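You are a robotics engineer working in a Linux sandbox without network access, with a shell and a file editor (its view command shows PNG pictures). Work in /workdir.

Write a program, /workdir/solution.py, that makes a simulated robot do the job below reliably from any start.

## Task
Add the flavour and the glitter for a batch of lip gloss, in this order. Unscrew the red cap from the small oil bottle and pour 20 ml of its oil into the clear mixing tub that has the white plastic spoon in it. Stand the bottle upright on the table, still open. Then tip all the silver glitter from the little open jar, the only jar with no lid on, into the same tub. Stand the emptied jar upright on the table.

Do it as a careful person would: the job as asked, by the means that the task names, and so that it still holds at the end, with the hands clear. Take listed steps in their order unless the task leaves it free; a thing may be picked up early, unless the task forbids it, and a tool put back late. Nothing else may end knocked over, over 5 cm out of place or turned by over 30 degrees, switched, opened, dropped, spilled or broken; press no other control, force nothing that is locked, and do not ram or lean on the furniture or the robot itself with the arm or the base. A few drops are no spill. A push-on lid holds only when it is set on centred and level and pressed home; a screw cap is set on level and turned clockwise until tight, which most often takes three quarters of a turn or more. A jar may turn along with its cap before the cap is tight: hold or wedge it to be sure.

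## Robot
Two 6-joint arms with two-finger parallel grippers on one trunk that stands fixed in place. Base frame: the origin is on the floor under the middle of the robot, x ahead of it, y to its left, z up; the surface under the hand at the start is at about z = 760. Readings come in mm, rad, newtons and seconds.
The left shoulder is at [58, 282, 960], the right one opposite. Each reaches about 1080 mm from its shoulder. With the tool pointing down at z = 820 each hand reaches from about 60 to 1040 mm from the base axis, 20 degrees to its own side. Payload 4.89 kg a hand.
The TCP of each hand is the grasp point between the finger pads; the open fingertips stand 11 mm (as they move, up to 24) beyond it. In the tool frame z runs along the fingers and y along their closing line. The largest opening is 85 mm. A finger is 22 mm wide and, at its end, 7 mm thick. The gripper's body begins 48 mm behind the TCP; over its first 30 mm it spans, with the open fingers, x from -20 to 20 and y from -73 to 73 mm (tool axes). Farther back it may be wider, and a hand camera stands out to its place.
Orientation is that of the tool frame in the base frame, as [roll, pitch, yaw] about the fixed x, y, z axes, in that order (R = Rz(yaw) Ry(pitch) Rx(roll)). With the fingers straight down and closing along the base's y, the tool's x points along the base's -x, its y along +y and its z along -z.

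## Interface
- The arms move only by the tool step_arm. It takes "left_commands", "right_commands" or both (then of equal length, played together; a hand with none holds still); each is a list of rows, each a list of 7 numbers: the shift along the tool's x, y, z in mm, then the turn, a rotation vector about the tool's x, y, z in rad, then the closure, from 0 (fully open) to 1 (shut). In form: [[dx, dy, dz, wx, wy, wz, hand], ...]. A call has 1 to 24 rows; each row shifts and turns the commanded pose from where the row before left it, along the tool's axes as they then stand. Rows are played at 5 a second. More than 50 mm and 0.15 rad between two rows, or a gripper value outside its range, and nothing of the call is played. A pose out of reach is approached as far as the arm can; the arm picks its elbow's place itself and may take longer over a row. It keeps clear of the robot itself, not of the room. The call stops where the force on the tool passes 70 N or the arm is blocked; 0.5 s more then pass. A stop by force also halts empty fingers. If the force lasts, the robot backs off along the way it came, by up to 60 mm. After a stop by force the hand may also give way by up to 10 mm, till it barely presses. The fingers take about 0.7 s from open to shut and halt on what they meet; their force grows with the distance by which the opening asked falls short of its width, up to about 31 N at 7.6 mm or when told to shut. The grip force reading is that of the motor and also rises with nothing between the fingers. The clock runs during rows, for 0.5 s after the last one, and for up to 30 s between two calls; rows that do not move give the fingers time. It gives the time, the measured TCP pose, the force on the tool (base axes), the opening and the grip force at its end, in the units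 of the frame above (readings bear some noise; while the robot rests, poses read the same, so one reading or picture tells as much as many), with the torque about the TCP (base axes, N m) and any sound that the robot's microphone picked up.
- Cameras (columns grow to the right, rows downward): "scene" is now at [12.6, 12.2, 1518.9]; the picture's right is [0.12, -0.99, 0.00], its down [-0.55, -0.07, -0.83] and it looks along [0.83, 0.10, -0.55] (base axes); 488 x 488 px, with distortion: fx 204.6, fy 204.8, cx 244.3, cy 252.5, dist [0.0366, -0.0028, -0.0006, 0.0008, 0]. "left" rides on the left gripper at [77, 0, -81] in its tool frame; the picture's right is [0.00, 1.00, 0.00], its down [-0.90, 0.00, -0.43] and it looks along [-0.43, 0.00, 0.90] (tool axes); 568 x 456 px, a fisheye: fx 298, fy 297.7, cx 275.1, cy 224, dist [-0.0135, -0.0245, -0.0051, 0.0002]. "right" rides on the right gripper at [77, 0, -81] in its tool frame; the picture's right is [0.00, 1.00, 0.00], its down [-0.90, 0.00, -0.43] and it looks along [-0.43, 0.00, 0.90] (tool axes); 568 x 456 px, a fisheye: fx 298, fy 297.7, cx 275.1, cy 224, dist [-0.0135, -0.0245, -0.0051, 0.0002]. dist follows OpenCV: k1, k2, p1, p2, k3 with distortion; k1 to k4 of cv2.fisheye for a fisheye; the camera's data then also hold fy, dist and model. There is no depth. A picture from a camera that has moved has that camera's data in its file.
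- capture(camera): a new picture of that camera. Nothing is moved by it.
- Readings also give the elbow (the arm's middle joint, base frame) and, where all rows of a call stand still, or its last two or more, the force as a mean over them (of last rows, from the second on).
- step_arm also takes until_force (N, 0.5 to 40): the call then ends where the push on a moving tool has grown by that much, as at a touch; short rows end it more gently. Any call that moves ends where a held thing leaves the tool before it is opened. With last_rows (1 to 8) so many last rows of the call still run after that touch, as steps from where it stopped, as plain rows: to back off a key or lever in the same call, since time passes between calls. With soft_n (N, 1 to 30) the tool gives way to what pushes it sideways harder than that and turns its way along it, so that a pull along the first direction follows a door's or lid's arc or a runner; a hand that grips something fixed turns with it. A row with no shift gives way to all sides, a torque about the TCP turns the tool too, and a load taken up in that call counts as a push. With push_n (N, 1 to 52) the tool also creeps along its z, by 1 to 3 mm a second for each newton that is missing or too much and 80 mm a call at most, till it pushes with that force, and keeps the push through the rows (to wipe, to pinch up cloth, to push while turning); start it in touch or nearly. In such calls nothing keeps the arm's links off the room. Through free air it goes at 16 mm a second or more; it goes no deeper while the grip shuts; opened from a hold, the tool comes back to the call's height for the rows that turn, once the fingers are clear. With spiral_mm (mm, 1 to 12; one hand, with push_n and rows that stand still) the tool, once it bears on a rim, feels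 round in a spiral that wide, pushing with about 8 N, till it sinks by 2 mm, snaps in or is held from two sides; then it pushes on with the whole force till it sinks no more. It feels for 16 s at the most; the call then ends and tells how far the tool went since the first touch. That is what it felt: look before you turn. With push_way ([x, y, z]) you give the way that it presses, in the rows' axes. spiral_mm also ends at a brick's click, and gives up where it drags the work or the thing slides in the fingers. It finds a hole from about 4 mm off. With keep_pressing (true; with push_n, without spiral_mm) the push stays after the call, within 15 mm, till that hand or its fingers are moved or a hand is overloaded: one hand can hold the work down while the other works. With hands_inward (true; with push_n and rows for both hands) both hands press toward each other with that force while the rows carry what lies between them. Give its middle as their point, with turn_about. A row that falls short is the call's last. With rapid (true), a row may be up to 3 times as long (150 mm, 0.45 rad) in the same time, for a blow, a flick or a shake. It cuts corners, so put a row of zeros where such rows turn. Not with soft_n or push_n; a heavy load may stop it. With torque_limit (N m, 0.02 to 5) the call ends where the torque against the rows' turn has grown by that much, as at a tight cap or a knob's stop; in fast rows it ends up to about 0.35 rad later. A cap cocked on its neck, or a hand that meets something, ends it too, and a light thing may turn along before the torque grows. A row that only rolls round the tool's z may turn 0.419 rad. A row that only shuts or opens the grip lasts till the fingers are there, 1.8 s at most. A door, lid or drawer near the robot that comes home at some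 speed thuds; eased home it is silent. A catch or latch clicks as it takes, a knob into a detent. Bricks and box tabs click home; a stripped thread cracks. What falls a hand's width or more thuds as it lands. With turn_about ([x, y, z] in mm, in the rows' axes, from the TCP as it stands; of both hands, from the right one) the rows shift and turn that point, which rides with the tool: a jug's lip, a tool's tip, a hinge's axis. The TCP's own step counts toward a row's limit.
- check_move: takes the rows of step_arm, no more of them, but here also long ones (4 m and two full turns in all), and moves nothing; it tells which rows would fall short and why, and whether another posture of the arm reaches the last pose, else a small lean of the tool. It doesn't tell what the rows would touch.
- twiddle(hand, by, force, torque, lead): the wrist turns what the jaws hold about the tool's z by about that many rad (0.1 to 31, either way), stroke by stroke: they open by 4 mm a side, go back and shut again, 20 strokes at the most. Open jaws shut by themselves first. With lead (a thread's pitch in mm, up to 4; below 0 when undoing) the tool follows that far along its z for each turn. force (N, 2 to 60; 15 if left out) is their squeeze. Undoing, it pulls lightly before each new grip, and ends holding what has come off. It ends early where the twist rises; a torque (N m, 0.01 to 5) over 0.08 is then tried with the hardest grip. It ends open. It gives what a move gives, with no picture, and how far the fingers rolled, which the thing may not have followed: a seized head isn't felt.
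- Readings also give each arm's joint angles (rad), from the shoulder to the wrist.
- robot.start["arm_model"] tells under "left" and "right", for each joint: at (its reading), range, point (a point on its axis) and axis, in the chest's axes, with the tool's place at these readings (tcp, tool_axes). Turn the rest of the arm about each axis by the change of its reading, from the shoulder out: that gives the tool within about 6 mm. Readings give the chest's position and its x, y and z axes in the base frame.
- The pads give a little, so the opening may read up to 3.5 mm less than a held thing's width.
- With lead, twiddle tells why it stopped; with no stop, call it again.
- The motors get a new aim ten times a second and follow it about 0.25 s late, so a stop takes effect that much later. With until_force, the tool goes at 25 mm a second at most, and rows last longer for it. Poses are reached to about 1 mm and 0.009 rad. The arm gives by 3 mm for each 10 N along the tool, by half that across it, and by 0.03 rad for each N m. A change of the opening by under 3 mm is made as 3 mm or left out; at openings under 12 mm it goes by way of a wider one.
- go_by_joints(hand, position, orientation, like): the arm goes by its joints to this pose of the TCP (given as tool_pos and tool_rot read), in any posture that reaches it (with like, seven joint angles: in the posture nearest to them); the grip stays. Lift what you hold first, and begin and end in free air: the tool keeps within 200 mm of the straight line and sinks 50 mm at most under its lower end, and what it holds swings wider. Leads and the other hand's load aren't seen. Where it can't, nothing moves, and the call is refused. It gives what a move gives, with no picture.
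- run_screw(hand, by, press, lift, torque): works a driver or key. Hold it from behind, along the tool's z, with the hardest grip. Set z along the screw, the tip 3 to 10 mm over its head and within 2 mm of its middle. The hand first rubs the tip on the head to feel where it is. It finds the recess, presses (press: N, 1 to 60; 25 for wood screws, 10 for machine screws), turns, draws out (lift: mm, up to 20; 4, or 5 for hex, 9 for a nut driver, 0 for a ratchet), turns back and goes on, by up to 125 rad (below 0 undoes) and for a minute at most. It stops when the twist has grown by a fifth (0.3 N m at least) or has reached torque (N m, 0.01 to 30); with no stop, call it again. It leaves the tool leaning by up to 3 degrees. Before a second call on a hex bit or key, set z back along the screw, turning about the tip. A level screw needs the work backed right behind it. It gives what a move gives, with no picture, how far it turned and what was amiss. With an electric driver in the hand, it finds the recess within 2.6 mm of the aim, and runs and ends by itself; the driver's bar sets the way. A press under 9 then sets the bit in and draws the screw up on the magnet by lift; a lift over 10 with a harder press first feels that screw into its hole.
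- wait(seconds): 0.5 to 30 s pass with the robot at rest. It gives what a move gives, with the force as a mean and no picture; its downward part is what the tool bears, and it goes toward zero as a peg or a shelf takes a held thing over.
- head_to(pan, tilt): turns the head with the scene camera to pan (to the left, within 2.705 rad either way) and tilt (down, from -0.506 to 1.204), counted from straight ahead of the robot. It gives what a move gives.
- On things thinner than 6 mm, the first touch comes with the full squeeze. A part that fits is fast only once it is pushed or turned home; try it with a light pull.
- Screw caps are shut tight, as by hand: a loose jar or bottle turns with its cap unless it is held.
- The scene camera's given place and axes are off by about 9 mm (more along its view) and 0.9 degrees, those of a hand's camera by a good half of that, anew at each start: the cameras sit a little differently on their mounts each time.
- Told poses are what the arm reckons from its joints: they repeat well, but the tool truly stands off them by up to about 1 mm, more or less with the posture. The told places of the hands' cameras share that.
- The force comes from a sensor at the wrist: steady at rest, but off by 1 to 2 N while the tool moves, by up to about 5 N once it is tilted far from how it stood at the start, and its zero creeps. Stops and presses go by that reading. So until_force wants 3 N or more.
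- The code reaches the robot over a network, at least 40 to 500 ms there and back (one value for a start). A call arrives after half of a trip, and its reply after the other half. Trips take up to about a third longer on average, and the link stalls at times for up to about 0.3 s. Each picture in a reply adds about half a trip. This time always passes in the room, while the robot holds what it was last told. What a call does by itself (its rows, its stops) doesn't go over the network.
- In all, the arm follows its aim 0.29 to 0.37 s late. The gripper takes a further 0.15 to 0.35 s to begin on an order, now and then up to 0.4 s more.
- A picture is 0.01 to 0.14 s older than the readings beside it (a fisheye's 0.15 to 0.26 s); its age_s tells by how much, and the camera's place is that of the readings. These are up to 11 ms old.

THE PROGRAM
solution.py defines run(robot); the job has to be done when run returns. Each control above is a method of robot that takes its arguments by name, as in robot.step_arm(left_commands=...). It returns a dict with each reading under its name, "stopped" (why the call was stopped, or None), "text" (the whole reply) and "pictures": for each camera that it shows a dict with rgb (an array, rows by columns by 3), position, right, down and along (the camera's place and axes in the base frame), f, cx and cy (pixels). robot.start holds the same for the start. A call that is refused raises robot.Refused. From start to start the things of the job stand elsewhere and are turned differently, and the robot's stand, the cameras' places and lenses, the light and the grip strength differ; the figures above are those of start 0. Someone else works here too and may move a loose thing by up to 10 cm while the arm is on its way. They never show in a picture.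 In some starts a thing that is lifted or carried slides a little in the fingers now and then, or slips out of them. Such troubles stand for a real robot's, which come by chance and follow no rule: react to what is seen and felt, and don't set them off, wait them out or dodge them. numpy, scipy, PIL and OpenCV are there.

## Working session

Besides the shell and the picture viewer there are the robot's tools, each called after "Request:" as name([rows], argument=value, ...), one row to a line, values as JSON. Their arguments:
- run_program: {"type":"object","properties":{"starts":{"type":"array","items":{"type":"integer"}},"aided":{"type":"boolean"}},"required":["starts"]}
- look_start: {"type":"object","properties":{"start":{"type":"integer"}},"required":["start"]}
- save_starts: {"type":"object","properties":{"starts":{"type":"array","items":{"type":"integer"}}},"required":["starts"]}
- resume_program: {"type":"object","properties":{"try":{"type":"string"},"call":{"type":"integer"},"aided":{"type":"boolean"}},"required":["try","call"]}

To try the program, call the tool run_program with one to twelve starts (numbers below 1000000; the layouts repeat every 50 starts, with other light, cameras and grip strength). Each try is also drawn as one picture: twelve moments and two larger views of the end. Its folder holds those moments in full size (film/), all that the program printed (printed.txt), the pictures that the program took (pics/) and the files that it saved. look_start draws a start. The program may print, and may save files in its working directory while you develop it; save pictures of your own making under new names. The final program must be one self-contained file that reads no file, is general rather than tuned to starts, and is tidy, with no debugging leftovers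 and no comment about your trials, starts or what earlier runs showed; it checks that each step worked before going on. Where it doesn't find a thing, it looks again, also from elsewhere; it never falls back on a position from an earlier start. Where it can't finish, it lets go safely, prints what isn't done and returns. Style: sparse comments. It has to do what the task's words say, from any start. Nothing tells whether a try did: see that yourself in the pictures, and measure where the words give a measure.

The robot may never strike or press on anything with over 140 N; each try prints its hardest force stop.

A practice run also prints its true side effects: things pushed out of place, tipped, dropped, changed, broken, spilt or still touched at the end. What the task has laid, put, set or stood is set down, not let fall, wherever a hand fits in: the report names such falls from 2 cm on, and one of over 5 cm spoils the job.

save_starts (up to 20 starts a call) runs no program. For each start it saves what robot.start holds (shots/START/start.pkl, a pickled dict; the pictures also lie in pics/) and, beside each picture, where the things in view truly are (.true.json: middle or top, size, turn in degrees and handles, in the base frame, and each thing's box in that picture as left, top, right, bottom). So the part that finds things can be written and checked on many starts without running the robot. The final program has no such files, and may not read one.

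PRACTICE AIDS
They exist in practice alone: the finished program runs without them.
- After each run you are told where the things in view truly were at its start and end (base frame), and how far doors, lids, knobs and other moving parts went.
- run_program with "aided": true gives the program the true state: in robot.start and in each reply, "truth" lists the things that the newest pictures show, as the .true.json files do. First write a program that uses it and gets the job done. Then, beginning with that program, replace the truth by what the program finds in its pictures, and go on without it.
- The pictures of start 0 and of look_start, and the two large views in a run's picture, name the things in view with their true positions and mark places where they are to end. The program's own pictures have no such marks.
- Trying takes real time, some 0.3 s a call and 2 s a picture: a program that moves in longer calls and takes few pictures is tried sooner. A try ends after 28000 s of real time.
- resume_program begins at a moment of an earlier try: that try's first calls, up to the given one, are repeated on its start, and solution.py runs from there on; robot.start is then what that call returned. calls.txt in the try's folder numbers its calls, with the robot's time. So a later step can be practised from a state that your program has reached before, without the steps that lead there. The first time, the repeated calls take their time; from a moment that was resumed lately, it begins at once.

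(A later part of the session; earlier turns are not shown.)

View /workdir/pics/m_R0.png

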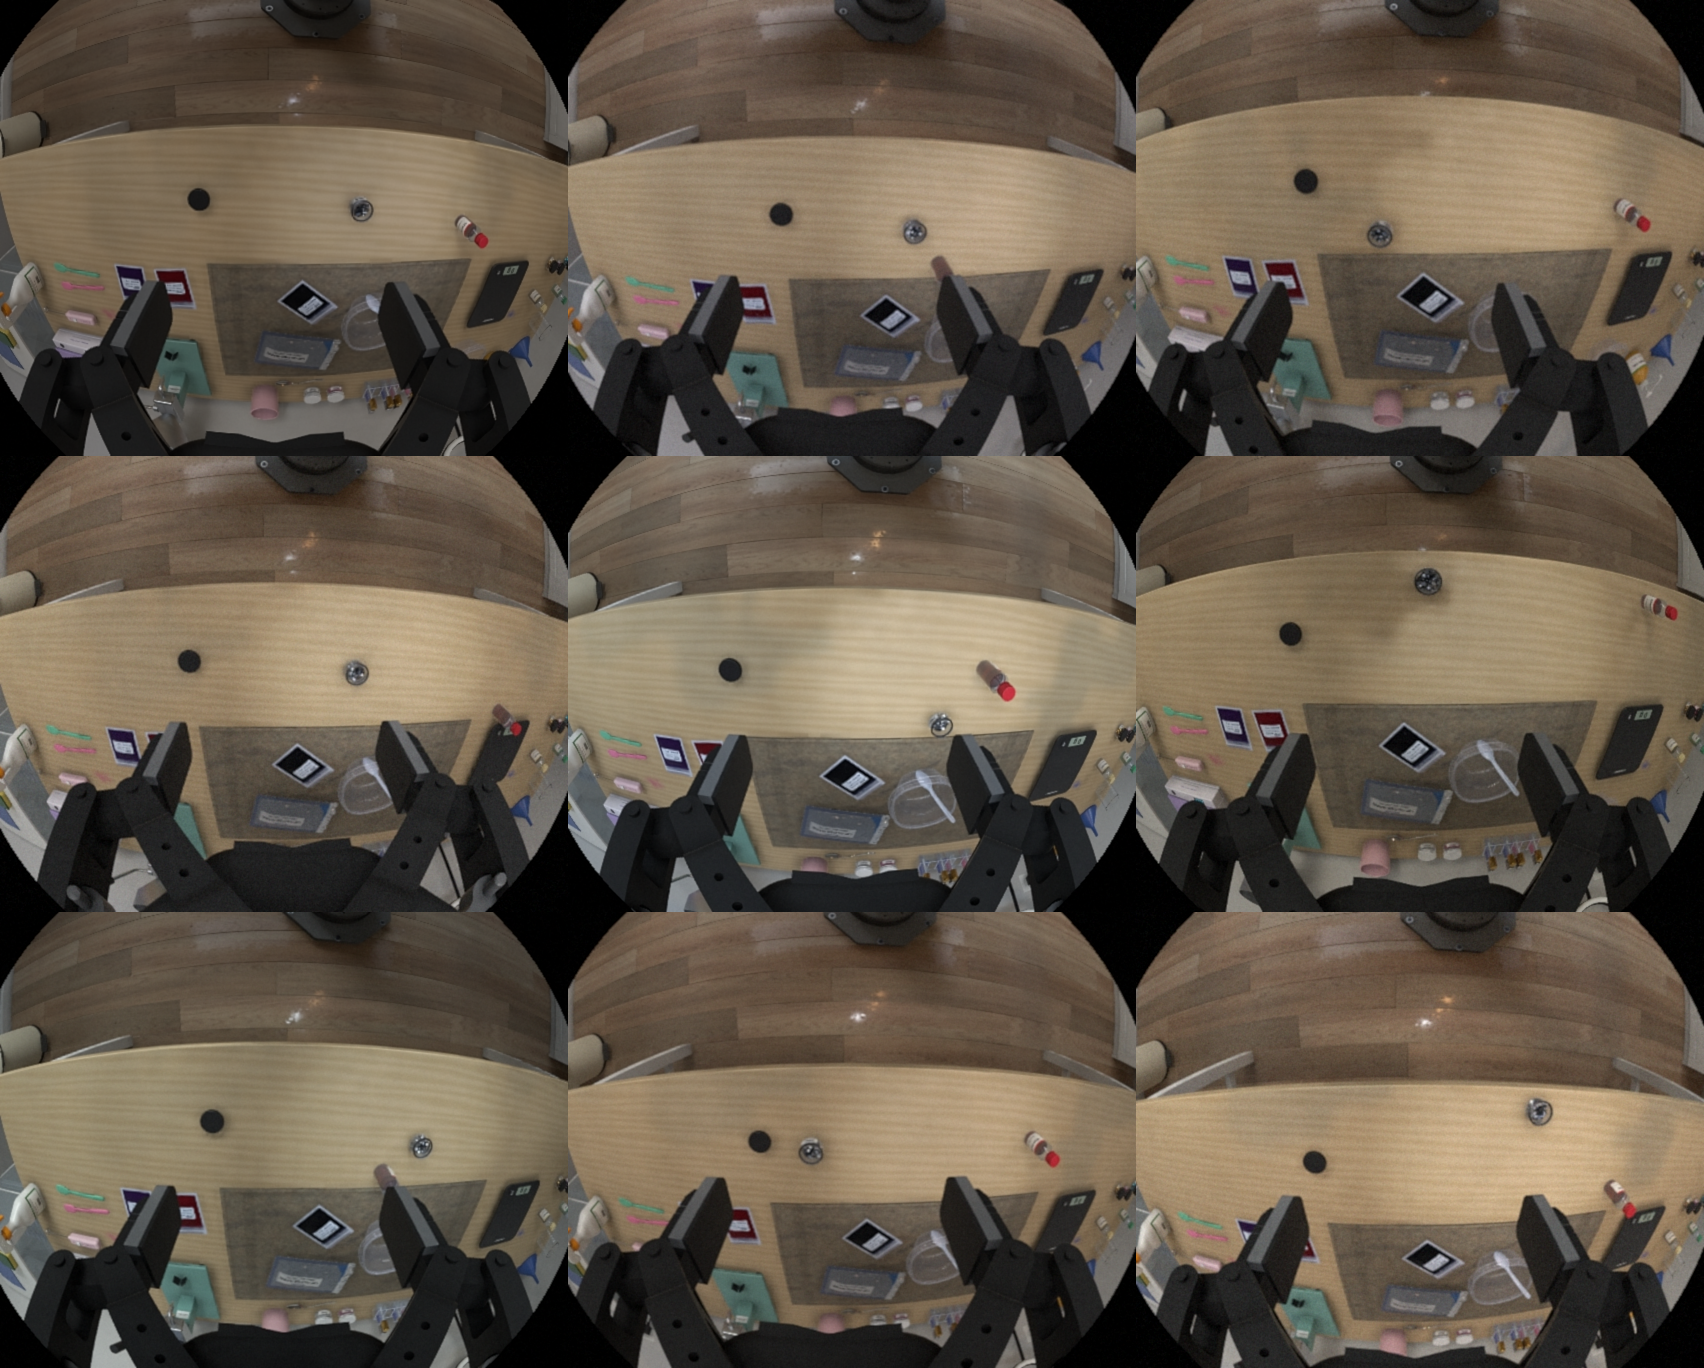

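```bash
cd /workdir; cat > lib0.py <<'E'
import numpy as np, cv2, pickle
from scipy.spatial.transform import Rotation as Ro

def rotv(v): return Ro.from_rotvec(v).as_matrix()
def vec(R): return Ro.from_matrix(R).as_rotvec()
def unit(v):
    v=np.asarray(v,float); return v/np.linalg.norm(v)
def frame(az, pitch, up=True):
    """tool pointing to azimuth az, pitch (deg) below level; camera on top if up"""
    a,p=np.radians([az,pitch])
    z=np.array([np.cos(a)*np.cos(p),np.sin(a)*np.cos(p),-np.sin(p)])
    x=np.array([np.cos(a)*np.sin(p),np.sin(a)*np.sin(p),np.cos(p)])*(1 if up else -1)
    return np.c_[x,np.cross(z,x),z]
DOWN=frame(180,90)

class Bot:
    def __init__(s,robot):
        s.robot=robot; s.r=dict(robot.start); s.g={'left':0.,'right':0.}; s.n=0
    def pose(s,h): return np.array(s.r[h+'_tool_pos']),Ro.from_euler('xyz',s.r[h+'_tool_rot']).as_matrix()
    def call(s,name,**k):
        r=getattr(s.robot,name)(**k); s.r.update(r)
        if r.get('stopped'): print('STOP',name,r['stopped'])
        return r
    def rows(s,h,p,R,v=40,w=0.13):
        p0,R0=s.pose(h); d=np.asarray(p,float)-p0; rv=vec(R0.T@R)
        n=int(max(1,np.ceil(np.linalg.norm(d)/v),np.ceil(np.linalg.norm(rv)/w)))
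        return [[*map(float,(R0@rotv(rv*i/n)).T@d/n),*map(float,rv/n),s.g[h]] for i in range(n)]
    def move(s,h,p,R=None,v=40,w=0.13,**k):
        if R is None: R=s.pose(h)[1]
        rows=s.rows(h,p,R,v,w)
        for i in range(0,len(rows),24):
            r=s.call('step_arm',**{h+'_commands':rows[i:i+24]},**k)
            if r['stopped']: break
        p1,R1=s.pose(h)
        print('move',h,np.round(p1,1),'err',np.round(p1-p,1),np.round(vec(R1.T@R),3),s.r[h+'_joint angles'],s.r[h+'_force'],list(r.get('pictures',{})),r['time'])
        return r
    def grip(s,h,g):
        s.g[h]=g
        r=s.call('step_arm',**{h+'_commands':[[0,0,0,0,0,0,g]]*2})
        print('grip',h,r[h+'_grip_width'],r[h+'_grip_force'])
        return r
    def joints(s,h,p,R,like=None):
        k={} if like is None else {'like':list(map(float,like))}
        r=s.call('go_by_joints',hand=h,position=list(map(float,p)),orientation=list(map(float,Ro.from_matrix(R).as_euler('xyz'))),**k)
        print('joints',h,r[h+'_tool_pos'],r[h+'_joint angles'],r['time'])
        return r
    def shot(s,c,name):
        r=s.robot.capture(camera=c)
        p=r['pictures'][c]
        cv2.imwrite(name+'.png',p['rgb'][...,::-1])
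        pickle.dump(dict(pic=p,r={k:v for k,v in s.r.items() if k!='pictures'},truth=r.get('truth')),open(name+'.pkl','wb'))
        return r
E
cat > body.py <<'E'
def run(robot):
    b=Bot(robot)
    print(robot.start.get('truth'))
    r=b.move('left',[692,234,960],DOWN); print(r['text'])
    print(b.shot('left','a_bottle')['text'])
    b.move('left',[860,460,900],DOWN); b.shot('left','a_scale')
    b.move('left',[860,460,1000],DOWN)
    b.move('left',[910,50,950],DOWN); b.shot('left','a_tub')
    b.move('left',[663,-7,880],DOWN); b.shot('left','a_jar')
    b.move('left',[600,150,1000],DOWN)
    b.joints('right',[600,-100,1080],frame(70,10))
    b.shot('right','a_hand1')
    b.move('left',[600,150,1000],frame(90,90))
    b.shot('right','a_hand2')
    b.shot('scene','a_scene')
    b.move('left',[600,350,1100],DOWN)
    b.move('right',[670,170,840],frame(70,10))
    b.shot('right','a_side')
    b.shot('left','a_hand3')
E
cat lib0.py body.py > solution.py
```

```text
(no output)
```

Request:
run_program(starts=[0], aided=true)

```text
start 0: the program ran to its end; ended at 26 s after 19 calls; force stops 0; side effects: none; picture: runs/004_start0/film.png
truly, at the start (base frame, mm): cherry oil bottle middle [692.0, 234.0, 806.0], turned 11.0 degrees; mixing tub middle [910.0, 50.0, 799.0], turned -76.0 degrees; work table top [925.0, 0.0, 760.0], turned -90.0 degrees; glitter jar middle [663.0, -7.0, 776.0], turned -74.0 degrees; lid middle [692.0, 234.0, 849.0], turned 11.0 degrees
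truly, at the end (base frame, mm): cherry oil bottle middle [692.0, 234.0, 806.0], turned 11.0 degrees; mixing tub middle [910.0, 50.0, 799.0], turned -76.0 degrees; work table top [925.0, 0.0, 760.0], turned -90.0 degrees; lid middle [692.0, 234.0, 849.0], turned 11.0 degrees; plastic spoon middle [913.0, 81.0, 805.0], turned -137.0 degrees; kitchen scale tare button middle [824.0, 405.0, 779.0], slid to -0.0 (shut 0.0, open 2.0); blue pouch zip middle [917.0, -59.0, 768.0], turned to -0.0 degrees (shut 0.0, open 70.0); pigment pouch middle [889.0, -90.0, 768.0], turned -42.0 degrees; work towel middle [978.0, 0.0, 763.0], its own corners [[788.0, 301.0, 763.0], [788.0, -299.0, 763.0], [1169.0, -300.0, 763.0], [1168.0, 300.0, 763.0]], 100% lying open; kitchen scale middle [910.0, 460.0, 769.0], turned -90.0 degrees
truly, parts that move: kitchen scale tare button slides from 0 (shut) to 2 (open) mm: -0 at the start, -0 to -0 on the way, -0 at the end; blue pouch zip turns from 0 (shut) to 70 (open) degrees: -0 at the start, -0 to -0 on the way, -0 at the end
me': 'glitter jar', 'centre': [663.0, -7.0, 776.0], 'size': [42.0, 42.0, 32.0], 'yaw': -74.0, 'tilt': 0, 'foot_top_z': [760.0, 792.0]}, {'name': 'lid', 'centre': [692.0, 234.0, 849.0], 'size': [25.0, 25.0, 14.0], 'yaw': 11.0, 'tilt': 0, 'foot_top_z': [842.0, 856.0]}]
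move left [692.  233.7 960.5] err [ 0.  -0.3  0.5] [-0.001 -0.003  0.   ] [0.082, 0.438, 0.0, 1.503, 1.939, 1.571, 0.08] [-0.7, 0.2, 0.4] [] 1.9
time: 1.9
left_tool_pos: [692.0, 233.7, 960.5]
left_tool_rot: [-3.141, -0.003, 3.142]
left_force: [-0.7, 0.2, 0.4]
left_wrist_torque: [-0.04, -0.11, 0.01]
left_grip_width: 85.1
left_grip_force: 0.0
left_joint angles: [0.082, 0.438, 0.0, 1.503, 1.939, 1.571, 0.08]
left_elbow: [239.0, 398.2, 1344.9]
right_tool_pos: [536.6, -161.2, 1180.2]
right_tool_rot: [-3.141, 0.002, 3.141]
right_force: [0.4, -0.9, -0.4]
right_wrist_torque: [0.13, 0.07, 0.01]
right_grip_width: 85.1
right_grip_force: 0.0
right_joint angles: [0.248, 0.084, 0.0, 1.388, 1.473, 1.571, 0.248]
right_elbow: [93.0, -404.0, 1382.9]
left joints allow a turn about the tool's z of: [3.142, -2.967]
chest position: [-0.2, 0.0, 960.0]
chest axes: [[1.0, -0.0001, 0.0002], [0.0001, 1.0, 0.0001], [-0.0002, -0.0001, 1.0]]
head pan, tilt: [0.122, 0.586]
taken
move left [859.9 460.2 900.2] err [-0.1  0.2  0.2] [-0.002 -0.002  0.   ] [-0.22, 0.827, 0.0, 1.018, 1.841, 1.569, -0.22] [-0.5, 0.4, -0.2] [] 4.3
move left [859.9 460.  999.4] err [-0.1  0.  -0.6] [0.    0.004 0.001] [-0.218, 0.775, 0.0, 0.853, 1.632, 1.571, -0.218] [0.0, -0.3, -0.3] [] 5.8
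move left [899.6 115.2 957.6] err [-10.4  65.2   7.6] [-0.002  0.007 -0.002] [0.197, 1.265, 0.0, 0.021, 1.292, 1.571, 0.197] [-0.6, 1.2, -0.2] [] 8.6
move left [663.1  -6.4 880.3] err [0.1 0.6 0.3] [ 0.002  0.005 -0.001] [0.435, 0.689, 0.0, 1.318, 2.012, 1.574, 0.435] [-0.2, 0.3, 0.6] [] 11.0
move left [600.5 149.4 999.6] err [ 0.5 -0.6 -0.4] [-0.004 -0.003 -0.   ] [0.239, 0.283, 0.0, 1.616, 1.897, 1.567, 0.239] [-0.2, -0.3, -0.3] [] 13.1
joints right [599.8, -100.8, 1079.8] [-0.086, 0.347, 0.0, 1.63, -0.19, -0.316, -0.574] 16.1
move left [600.1 151.2 999.9] err [ 0.1  1.2 -0.1] [-0.004 -0.003  0.002] [0.239, 0.281, 0.0, 1.616, 1.894, 1.573, -1.33] [0.3, 0.0, 0.0] [] 19.5
move left [ 599.7  349.4 1099.8] err [-0.3 -0.6 -0.2] [-0.006  0.     0.004] [-0.12, 0.087, 0.0, 1.59, 1.677, 1.566, -0.119] [0.3, 0.4, -0.4] [] 23.2
move right [670.5 170.3 840.7] err [0.5 0.3 0.7] [ 0.    -0.002 -0.001] [0.396, 0.93, 0.0, 1.283, 0.391, -0.759, -0.183] [0.4, 0.6, 2.5] [] 25.9
```

```bash
cd /workdir; ls runs/004_start0 runs/004_start0/pics; cat runs/004_start0/calls.txt | cut -c1-150 | head -8; cat > mont.py <<'E'
import sys,cv2,numpy as np
def mont(files,out,cols=3,scale=1.0,crop=None):
    ims=[cv2.imread(f) if isinstance(f,str) else f for f in files]
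    if crop: ims=[i[crop[1]:crop[3],crop[0]:crop[2]] for i in ims]
    if scale!=1: ims=[cv2.resize(i,None,fx=scale,fy=scale,interpolation=cv2.INTER_CUBIC if scale>1 else cv2.INTER_AREA) for i in ims]
    h=max(i.shape[0] for i in ims); w=max(i.shape[1] for i in ims)
    cols=min(cols,len(ims)); rows=(len(ims)+cols-1)//cols
    M=np.zeros((rows*h,cols*w,3),np.uint8)
    for k,i in enumerate(ims): M[k//cols*h:k//cols*h+i.shape[0],k%cols*w:k%cols*w+i.shape[1]]=i
    cv2.imwrite(out,M)
if __name__=='__main__':
    mont(sys.argv[4:],sys.argv[1],int(sys.argv[2]),float(sys.argv[3]))
E
python3 mont.py pics/m.png 3 1 runs/004_start0/a_*.png; ls runs/004_start0/a_*.png
```

```text
runs/004_start0:
a_bottle.pkl
a_bottle.png
a_hand1.pkl
a_hand1.png
a_hand2.pkl
a_hand2.png
a_hand3.pkl
a_hand3.png
a_jar.pkl
a_jar.png
a_scale.pkl
a_scale.png
a_scene.pkl
a_scene.png
a_side.pkl
a_side.png
a_tub.pkl
a_tub.png
calls.txt
film
film.png
pics
printed.txt
solution.py

runs/004_start0/pics:
000_left.json
000_left.png
000_right.json
000_right.png
000_scene.json
000_scene.png
002_left.json
002_left.png
004_left.json
004_left.png
008_left.json
008_left.png
011_left.json
011_left.png
015_right.json
015_right.png
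017_right.json
017_right.png
018_scene.json
018_scene.png
022_right.json
022_right.png
023_left.json
023_left.png
1 1.9 s step_arm
2 2.0 s capture
3 4.3 s step_arm
4 4.4 s capture
5 5.8 s step_arm
6 8.6 s step_arm
7 8.7 s capture
8 11.0 s step_arm
runs/004_start0/a_bottle.png
runs/004_start0/a_hand1.png
runs/004_start0/a_hand2.png
runs/004_start0/a_hand3.png
runs/004_start0/a_jar.png
runs/004_start0/a_scale.png
runs/004_start0/a_scene.png
runs/004_start0/a_side.png
runs/004_start0/a_tub.png
```

View /workdir/pics/m.png

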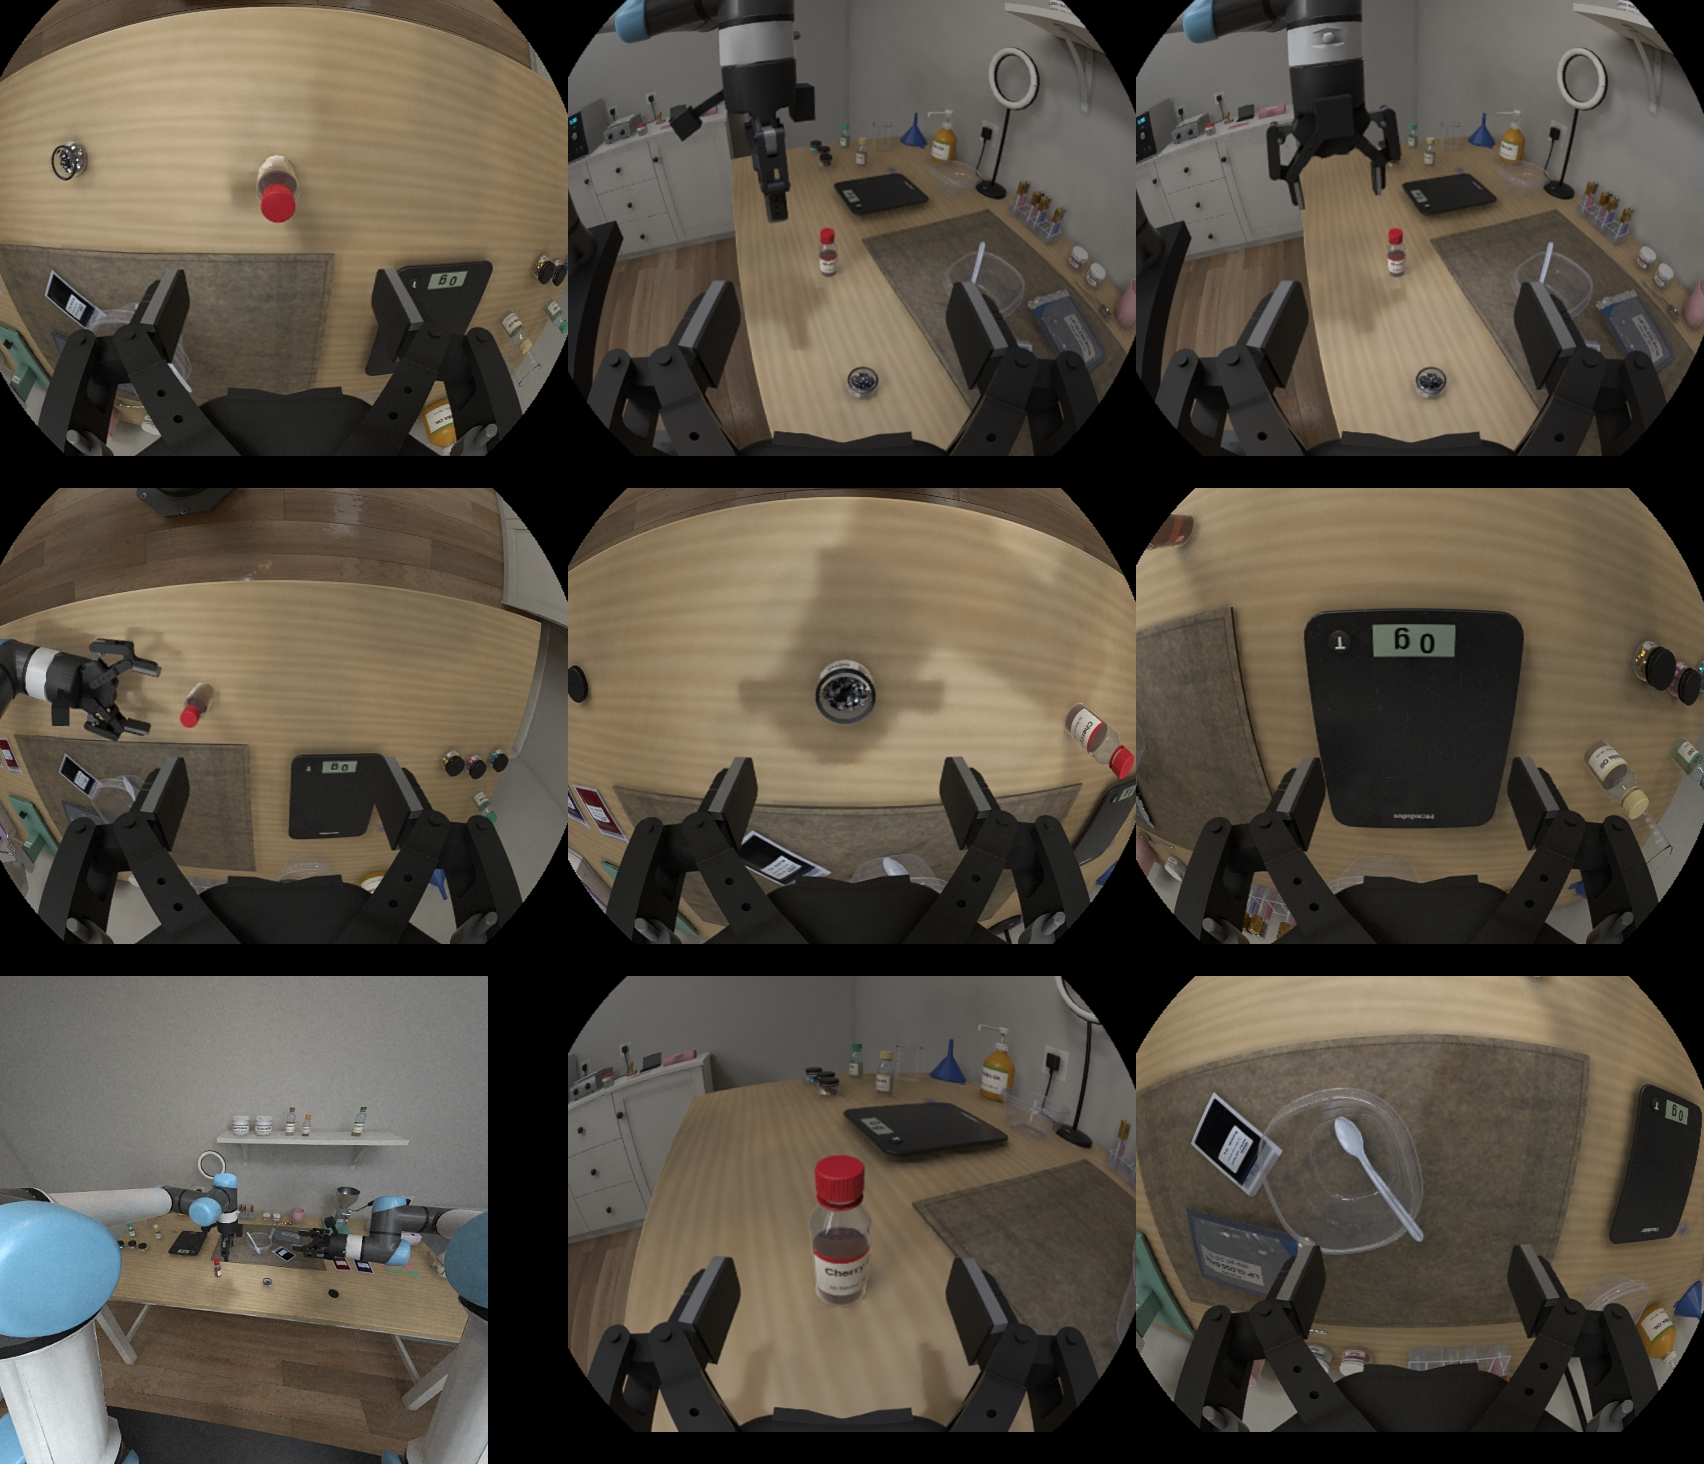

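```bash
cd /workdir; python3 -c "
import cv2,mont
d='runs/004_start0/'
def c(n,x0,y0,x1,y1,s): return cv2.resize(cv2.imread(d+n+'.png')[y0:y1,x0:x1],None,fx=s,fy=s,interpolation=cv2.INTER_CUBIC)
mont.mont([c('a_side',200,170,350,340,4),c('a_jar',220,150,340,260,5),c('a_hand1',80,0,280,230,3),c('a_tub',100,90,310,300,3)],'pics/m.png',2)
"
```

```text
(no output)
```

View /workdir/pics/m.png

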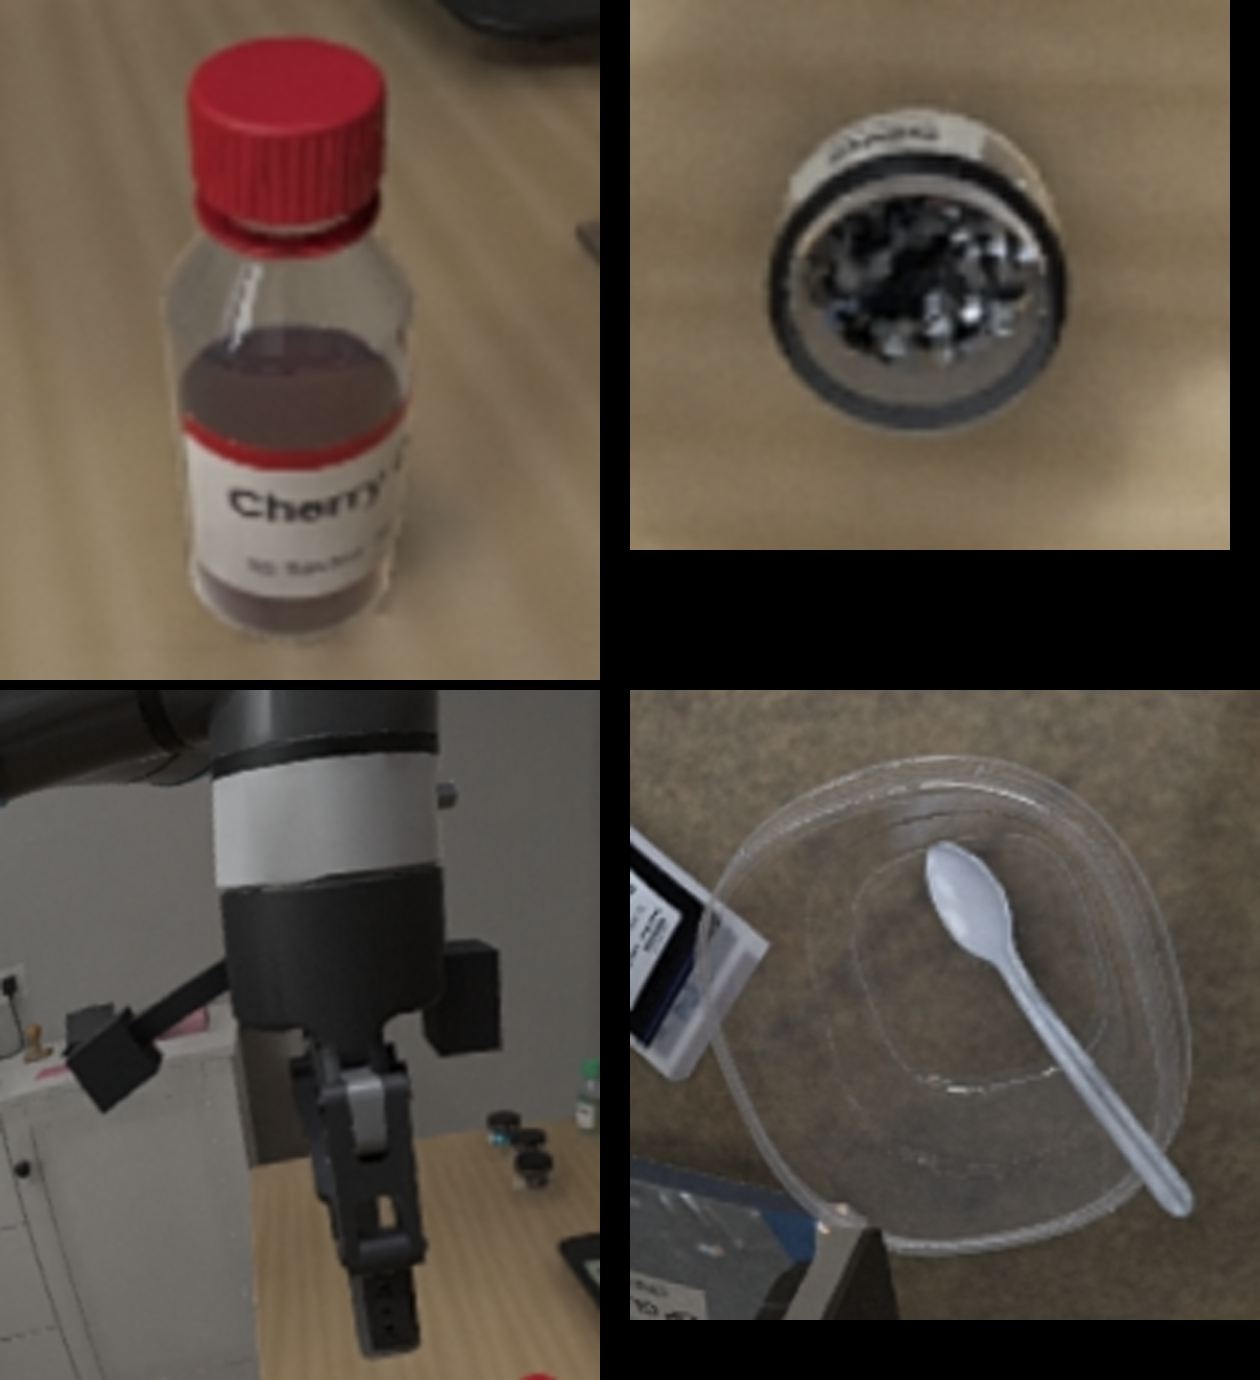

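```bash
cd /workdir; cat > cam0.py <<'E'
import numpy as np,cv2,pickle
def rays(p,uv):
    uv=np.asarray(uv,float).reshape(-1,2)
    x=(uv[:,0]-p['cx'])/p['f']; y=(uv[:,1]-p['cy'])/p['fy']
    td=np.hypot(x,y); t=td.copy(); k=p['dist']
    for _ in range(20): t=td/(1+k[0]*t**2+k[1]*t**4+k[2]*t**6+k[3]*t**8)
    s=np.sin(t)/np.maximum(td,1e-9)
    return np.c_[x*s,y*s,np.cos(t)]@np.array([p['right'],p['down'],p['along']])
def proj(p,P):
    q=(np.asarray(P,float).reshape(-1,3)-p['position'])@np.array([p['right'],p['down'],p['along']]).T
    r=np.hypot(q[:,0],q[:,1]); t=np.arctan2(r,q[:,2]); k=p['dist']
    td=t*(1+k[0]*t**2+k[1]*t**4+k[2]*t**6+k[3]*t**8)
    return np.c_[p['cx']+p['f']*td*q[:,0]/np.maximum(r,1e-9),p['cy']+p['fy']*td*q[:,1]/np.maximum(r,1e-9)]
def onplane(p,uv,n,d):
    r=rays(p,uv); n=np.asarray(n,float); return p['position']+r*((d-p['position']@n)/(r@n))[:,None]
E
python3 -c "
from cam0 import *
p=pickle.load(open('runs/004_start0/a_hand1.pkl','rb'))['pic']
pts={'tip':(390,1355),'camtip':(105,1110),'camout':(65,1055),'camtop':(125,1010),'camin':(160,1060),'boxlow':(500,1048),'boxhi':(497,945),'bodyL':(232,1020),'bodyR':(440,1000),'wL':(213,780),'wR':(438,750)}
for n,(u,v) in pts.items():
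    P=onplane(p,[(80+u/3,(v-690)/3)],[0,1,0],150)[0]; print(n,'x',round(600-P[0]),'z',round(1000-P[2]))
p=pickle.load(open('runs/004_start0/a_side.pkl','rb'))['pic']
n=np.array([692,234,0.])-p['position']; n[2]=0; n/=np.linalg.norm(n); d=n@[692,234,0]
pts={'captop':(287,85),'capL':(190,90),'capR':(385,90),'shL':(163,300),'shR':(413,300),'oilL':(181,390),'oilR':(402,385),'botL':(190,570),'botR':(395,570),'ringL':(195,205)}
for k,(u,v) in pts.items(): print(k,onplane(p,[(200+u/4,170+v/4)],n,d)[0].round(1))
p=pickle.load(open('runs/004_start0/a_tub.pkl','rb'))['pic']
for z in (815,820):
  for (u,v) in [(960,757),(1190,1060),(930,1252),(700,980),(760,830),(1110,830),(1150,1180),(790,1190)]: print(z,(onplane(p,[(100+(u-630)/3,90+(v-690)/3)],[0,0,1],z)[0]-[910,50,0]).round())
print(pickle.load(open('runs/004_start0/a_tub.pkl','rb'))['truth'])
print(pickle.load(open('runs/004_start0/a_scale.pkl','rb'))['truth'])
"
```

```text
tip x -4 z 43
camtip x 88 z -84
camout x 99 z -107
camtop x 74 z -118
camin x 65 z -97
boxlow x -58 z -82
boxhi x -58 z -121
bodyL x 37 z -107
bodyR x -36 z -102
wL x 37 z -193
wR x -39 z -195
captop [692.5 233.8 855.4]
capL [680.7 237.9 854.8]
capR [704.4 229.7 854.5]
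shL [675.3 239.8 820.1]
shR [709.6 227.9 819.6]
oilL [676.6 239.3 802. ]
oilR [708.9 228.2 802.6]
botL [675.1 239.8 756.3]
botR [710.3 227.7 755.6]
ringL [680.5 238.  836.8]
815 [-73.  17. 815.]
815 [ 10.  75. 815.]
815 [ 76.  -6. 815.]
815 [-16. -66. 815.]
815 [-58. -40. 815.]
815 [-53.  54. 815.]
815 [ 49.  64. 815.]
815 [ 54. -49. 815.]
820 [-73.  18. 820.]
820 [  8.  75. 820.]
820 [ 73.  -4. 820.]
820 [-18. -63. 820.]
820 [-58. -37. 820.]
820 [-53.  55. 820.]
820 [ 46.  64. 820.]
820 [ 51. -47. 820.]
[{'name': 'cherry oil bottle', 'centre': [692.0, 234.0, 806.0], 'size': [36.0, 36.0, 93.0], 'yaw': 11.0, 'tilt': 0, 'foot_top_z': [760.0, 853.0]}, {'name': 'mixing tub', 'centre': [910.0, 50.0, 799.0], 'size': [140.0, 151.0, 68.0], 'yaw': -76.0, 'tilt': 0, 'foot_top_z': [765.0, 834.0]}, {'name': 'work table', 'top': [925.0, 0.0, 760.0], 'size': [1760.0, 780.0], 'yaw': -90.0}, {'name': 'glitter jar', 'centre': [663.0, -7.0, 776.0], 'size': [42.0, 42.0, 32.0], 'yaw': -74.0, 'tilt': 0, 'foot_top_z': [760.0, 792.0]}, {'name': 'plastic spoon', 'centre': [913.0, 81.0, 805.0], 'size': [142.0, 24.0, 12.0], 'yaw': -137.0, 'tilt': 32, 'foot_top_z': [762.0, 848.0]}, {'name': 'work towel', 'centre': [978.0, 0.0, 763.0], 'corners': [[1169.0, -300.0, 763.0], [1168.0, 300.0, 763.0], [788.0, 301.0, 763.0], [788.0, -299.0, 763.0]], 'top_z': 763.0, 'own_corners': [[788.0, 301.0, 763.0], [788.0, -299.0, 763.0], [1169.0, -300.0, 763.0], [1168.0, 300.0, 763.0]], 'lies_open': 1.0}, {'name': 'blue pouch zip', 'centre': [917.0, -59.0, 768.0], 'handles': [[925.0, -50.0, 768.0]], 'moves': 'turns', 'axis': [0.74, -0.67, 0.0], 'pivot': [907.0, -70.0, 768.0], 'now': -0.0, 'shut_open': [0.0, 70.0]}, {'name': 'lid', 'centre': [692.0, 234.0, 849.0], 'size': [25.0, 25.0, 14.0], 'yaw': 11.0, 'tilt': 0, 'foot_top_z':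 [842.0, 856.0]}, {'name': 'pigment pouch', 'centre': [889.0, -90.0, 768.0], 'size': [75.0, 6.0, 112.0], 'yaw': -42.0, 'tilt': 90, 'foot_top_z': [765.0, 771.0]}, {'name': 'foil pouch', 'centre': [1045.0, -107.0, 776.0], 'size': [125.0, 22.0, 195.0], 'yaw': -12.0, 'tilt': 90, 'foot_top_z': [765.0, 787.0]}, {'name': 'kitchen scale tare button', 'centre': [824.0, 405.0, 779.0], 'handles': [[824.0, 405.0, 781.0]], 'moves': 'slides', 'axis': [0.0, 0.0, -1.0], 'now': -0.0, 'shut_open': [0.0, 2.0]}, {'name': 'wand cap', 'centre': [1237.0, 122.0, 815.0], 'size': [20.0, 20.0, 90.0], 'yaw': 30.0, 'tilt': 0, 'foot_top_z': [770.0, 860.0]}, {'name': 'wand cap', 'centre': [1237.0, 176.0, 815.0], 'size': [20.0, 20.0, 90.0], 'yaw': -10.0, 'tilt': 0, 'foot_top_z': [770.0, 860.0]}, {'name': 'wand cap', 'centre': [1237.0, 203.0, 815.0], 'size': [20.0, 20.0, 90.0], 'yaw': -50.0, 'tilt': 0, 'foot_top_z': [770.0, 860.0]}, {'name': 'empty gloss tube', 'centre': [1237.0, 122.0, 799.0], 'size': [20.0, 20.0, 71.0], 'yaw': 30.0, 'tilt': 0, 'foot_top_z': [764.0, 835.0]}, {'name': 'wand cap', 'centre': [1264.0, 122.0, 815.0], 'size': [20.0, 20.0, 90.0], 'yaw': -15.0, 'tilt': 0, 'foot_top_z': [770.0, 860.0]}]
[{'name': 'cherry oil bottle', 'centre': [692.0, 234.0, 806.0], 'size': [36.0, 36.0, 93.0], 'yaw': 11.0, 'tilt': 0, 'foot_top_z': [760.0, 853.0]}, {'name': 'mixing tub', 'centre': [910.0, 50.0, 799.0], 'size': [140.0, 151.0, 68.0], 'yaw': -76.0, 'tilt': 0, 'foot_top_z': [765.0, 834.0]}, {'name': 'work table', 'top': [925.0, 0.0, 760.0], 'size': [1760.0, 780.0], 'yaw': -90.0}, {'name': 'glitter jar', 'centre': [663.0, -7.0, 776.0], 'size': [42.0, 42.0, 32.0], 'yaw': -74.0, 'tilt': 0, 'foot_top_z': [760.0, 792.0]}, {'name': 'kitchen scale tare button', 'centre': [824.0, 405.0, 779.0], 'handles': [[824.0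, 405.0, 781.0]], 'moves': 'slides', 'axis': [0.0, 0.0, -1.0], 'now': -0.0, 'shut_open': [0.0, 2.0]}, {'name': 'kitchen scale', 'centre': [910.0, 460.0, 769.0], 'size': [170.0, 220.0, 18.0], 'yaw': -90.0, 'tilt': 0, 'foot_top_z': [760.0, 778.0]}, {'name': 'lid', 'centre': [940.0, 660.0, 849.0], 'size': [25.0, 25.0, 14.0], 'yaw': -81.0, 'tilt': 0, 'foot_top_z': [842.0, 856.0]}, {'name': 'vanilla oil bottle', 'centre': [940.0, 660.0, 806.0], 'size': [36.0, 36.0, 93.0], 'yaw': -81.0, 'tilt': 0, 'foot_top_z': [760.0, 853.0]}, {'name': 'lid', 'centre': [830.0, 700.0, 791.0], 'size': [42.0, 42.0, 8.0], 'yaw': -87.0, 'tilt': 0, 'foot_top_z': [787.0, 795.0]}, {'name': 'glitter jar', 'centre': [830.0, 700.0, 776.0], 'size': [42.0, 42.0, 32.0], 'yaw': -87.0, 'tilt': 0, 'foot_top_z': [760.0, 792.0]}, {'name': 'lid', 'centre': [692.0, 234.0, 849.0], 'size': [25.0, 25.0, 14.0], 'yaw': 11.0, 'tilt': 0, 'foot_top_z': [842.0, 856.0]}, {'name': 'spare mixing tub', 'centre': [1135.0, 420.0, 794.0], 'size': [140.0, 151.0, 68.0], 'yaw': -82.0, 'tilt': 0, 'foot_top_z': [760.0, 828.0]}, {'name': 'lid', 'centre': [845.0, 770.0, 791.0], 'size': [42.0, 42.0, 8.0], 'yaw': -93.0, 'tilt': 0, 'foot_top_z': [787.0, 795.0]}, {'name': 'glitter jar', 'centre': [845.0, 770.0, 776.0], 'size': [42.0, 42.0, 32.0], 'yaw': -93.0, 'tilt': 0, 'foot_top_z': [760.0, 792.0]}, {'name': 'lid', 'centre': [945.0, 830.0, 849.0], 'size': [25.0, 25.0, 14.0], 'yaw': -98.0, 'tilt': 0, 'foot_top_z': [842.0, 856.0]}, {'name': 'mint oil bottle', 'centre': [945.0, 830.0, 806.0], 'size': [36.0, 36.0, 93.0], 'yaw': -98.0, 'tilt': 0, 'foot_top_z': [760.0, 853.0]}]
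```

```bash
cd /workdir; cat >> lib0.py <<'E'

class Arm:
    def __init__(s,m,chest=(0,0,960)):
        k=[0,1,3,4,5,6]
        s.at=np.array(m['at'])[k]; s.lim=np.array(m['range'])[k]
        s.pt=np.array(m['point'])[k]+chest; s.ax=np.array([unit(m['axis'][i]) for i in k])
        s.tcp=np.array(m['tcp'])+chest; s.R0=Ro.from_matrix(np.array(m['tool_axes']).T).as_matrix()
    def fk(s,q):
        R=np.eye(3); t=np.zeros(3); P=[];A=[]
        for pt,ax,d in zip(s.pt,s.ax,q-s.at):
            P.append(R@pt+t); A.append(R@ax)
            Q=cv2.Rodrigues(ax*d)[0]; t=t+R@(pt-Q@pt); R=R@Q
        return R@s.tcp+t,R@s.R0,np.array(P),np.array(A)
    def ik(s,p,R,q):
        q=np.array(q,float)
        for _ in range(60):
            p1,R1,P,A=s.fk(q)
            e=np.r_[(p-p1)/300,vec(R@R1.T)]
            if np.linalg.norm(e)<1e-3: return q if np.all((q>s.lim[:,0])&(q<s.lim[:,1])) else None
            J=np.r_[np.cross(A,p1-P).T/300,A.T]
            d=J.T@np.linalg.solve(J@J.T+1e-4*np.eye(6),e)
            q+=d*min(1,0.4/np.abs(d).max())
        return None
SIDE=[0,0.8,1.5,0.4,-1.2,0]; TOP=[0.1,0.4,1.5,1.9,1.57,0]
def seven(q): return [q[0],q[1],0,*q[2:]]
E
python3 -c "
from lib0 import *
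np.set_printoptions(precision=2,suppress=True)
d=pickle.load(open('shots/0/start.pkl','rb'))
L=Arm(d['arm_model']['left']); Rr=Arm(d['arm_model']['right'])
print(L.fk(np.array([0.082, 0.438,  1.503, 1.939, 1.571, 0.08]))[:2])
print(Rr.fk(np.array([0.396, 0.93, 1.283, 0.391, -0.759, -0.183]))[:2],frame(70,10))
for p in [(692,234),(514,336),(902,286),(767,382),(530,-65),(597,-127),(801,-38),(640,120)]:
    for az in (20,-10,-40,-70):
        q=L.ik(np.r_[p,805.],frame(az,17),SIDE); print(p,az,q, None if q is None else L.fk(q)[2][2:,2])
"
```

```text
(array([692.15, 233.68, 960.83]), array([[-1.,  0., -0.],
       [ 0.,  1.,  0.],
       [ 0.,  0., -1.]]))
(array([670.43, 170.85, 841.05]), array([[ 0.06,  0.94,  0.34],
       [ 0.16, -0.34,  0.93],
       [ 0.99, -0.  , -0.17]])) [[ 0.06  0.94  0.34]
 [ 0.16 -0.34  0.93]
 [ 0.98  0.   -0.17]]
(692, 234) 20 [ 0.29  0.7   1.8   0.57 -2.18  0.22] [1283.85  969.28  969.2   846.53]
(692, 234) -10 [ 0.03  0.6   2.01  0.74 -1.43 -0.04] [1310.3   971.39  971.31  846.53]
(692, 234) -40 [-0.22  0.67  1.89  0.52 -0.71 -0.36] [1292.34  965.25  965.18  846.54]
(692, 234) -70 [-0.3   1.04  1.34 -0.6  -0.3  -1.41] [1175.45  891.18  891.17  846.55]
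(514, 336) 20 [ 0.12  0.43  2.43  0.96 -2.02  0.15] [1346.59  970.36  970.28  846.43]
(514, 336) -10 [-0.43  0.37  2.6   1.04 -1.   -0.2 ] [1355.77  969.59  969.51  846.53]
(514, 336) -40 [-0.72  0.64  2.28  0.23 -0.33 -1.09] [1302.1   920.15  920.11  846.62]
(514, 336) -70 [-0.69  1.01  1.92 -1.04 -0.44 -2.45] [1185.5   802.3   802.36  846.53]
(902, 286) 20 [ 0.12  0.99  1.18  0.27 -2.02  0.15] [1192.64  970.43  970.35  846.53]
(902, 286) -10 [-0.07  0.91  1.36  0.39 -1.34 -0.07] [1221.65  971.24  971.16  846.53]
(902, 286) -40 [-0.23  1.04  1.1   0.1  -0.7  -0.37] [1176.02  965.04  964.97  846.54]
(902, 286) -70 None None
(767, 382) 20 [-0.03  0.71  1.78  0.61 -1.87  0.09] [1282.15  971.03  970.95  846.51]
(767, 382) -10 [-0.29  0.68  1.85  0.63 -1.13 -0.14] [1290.99  970.48  970.4   846.53]
(767, 382) -40 [-0.46  0.84  1.55  0.17 -0.51 -0.58] [1242.47  955.6   955.53  846.54]
(767, 382) -70 None None
(530, -65) 20 [ 0.93  1.03  1.19 -0.17 -2.73  0.77] [1180.24  944.26  944.2   846.61]
(530, -65) -10 [ 0.8   0.73  1.75  0.54 -2.17  0.21] [1277.96  969.39  969.31  846.53]
(530, -65) -40 [ 0.55  0.62  1.96  0.72 -1.43 -0.04] [1304.78  971.39  971.31  846.53]
(530, -65) -70 [ 0.31  0.7   1.83  0.5  -0.72 -0.36] [1285.77  965.39  965.31  846.53]
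(597, -127) 20 [ 0.91  1.23  0.75 -0.37 -2.71  0.73] [1102.44  946.97  946.91  846.53]
(597, -127) -10 [ 0.8   0.87  1.44  0.38 -2.16  0.21] [1234.5   969.47  969.4   846.54]
(597, -127) -40 [ 0.58  0.76  1.67  0.56 -1.46 -0.03] [1268.08  971.43  971.35  846.53]
(597, -127) -70 [ 0.38  0.83  1.53  0.36 -0.78 -0.31] [1246.    966.8   966.72  846.53]
(801, -38) 20 [ 0.62  1.3   0.56 -0.21 -2.48  0.4 ] [1074.3   963.88  963.81  846.53]
(801, -38) -10 [ 0.48  0.99  1.18  0.29 -1.86  0.09] [1193.09  971.08  971.01  846.53]
(801, -38) -40 [ 0.29  0.95  1.26  0.32 -1.18 -0.13] [1205.81  970.73  970.65  846.53]
(801, -38) -70 [ 0.16  1.16  0.85 -0.12 -0.58 -0.49] [1128.06  960.42  960.35  846.53]
(640, 120) 20 [ 0.55  0.77  1.66  0.41 -2.42  0.35] [1263.98  965.62  965.54  846.53]
(640, 120) -10 [ 0.33  0.61  1.99  0.73 -1.71  0.04] [1307.63  971.36  971.28  846.5 ]
(640, 120) -40 [ 0.04  0.62  1.99  0.67 -0.95 -0.22] [1306.82  969.15  969.07  846.53]
(640, 120) -70 [-0.1   0.85  1.6  -0.02 -0.38 -0.87] [1240.67  937.85  937.8   846.54]
```

```bash
cd /workdir; cat > body.py <<'E'
def tru(r,name):
    for t in r.get('truth') or []:
        if t['name']==name and (name!='lid' or t['size'][0]<30): return t
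def run(robot):
    b=Bot(robot); L=Arm(robot.start['arm_model']['left']); Rr=Arm(robot.start['arm_model']['right'])
    B=np.array(tru(robot.start,'cherry oil bottle')['centre']); B[2]=805
    F=frame(-15,17); up=np.array([0,0,1.])
    p=B-70*F[:,2]+200*up
    b.joints('left',p,F,seven(L.ik(p,F,SIDE)))
    b.move('left',B-70*F[:,2]); b.shot('left','b0')
    b.move('left',B,v=20); b.shot('left','b1')
    b.grip('left',1); b.shot('left','b2')
    b.move('left',B+60*up,v=20)
    W=np.array([620,140,805.]); F=frame(-25,17)
    b.move('left',W+60*up,F,v=20)
    b.move('left',W+3*up,v=20)
    b.move('left',W-4*up,v=2,until_force=4)
    r=b.shot('left','b3'); print(tru(r,'cherry oil bottle'),tru(r,'lid'))
    C=np.array(tru(r,'lid')['centre']); 
    T=frame(155,90)@rotv([0,0,0.0])
    T=frame(180-25,90)
    T=frame(-25,90) if 0 else frame(-25-90,90)
    b.move('right',[C[0],C[1]-100,1000],T)
    b.move('right',[C[0],C[1],960],T); b.shot('right','b4')
    b.grip('right',0.45)
    b.move('right',[C[0],C[1],900],T); b.shot('right','b5'); b.shot('scene','b6')
    print(b.r['text'])
E
cat lib0.py body.py > solution.py
```

```text
(no output)
```

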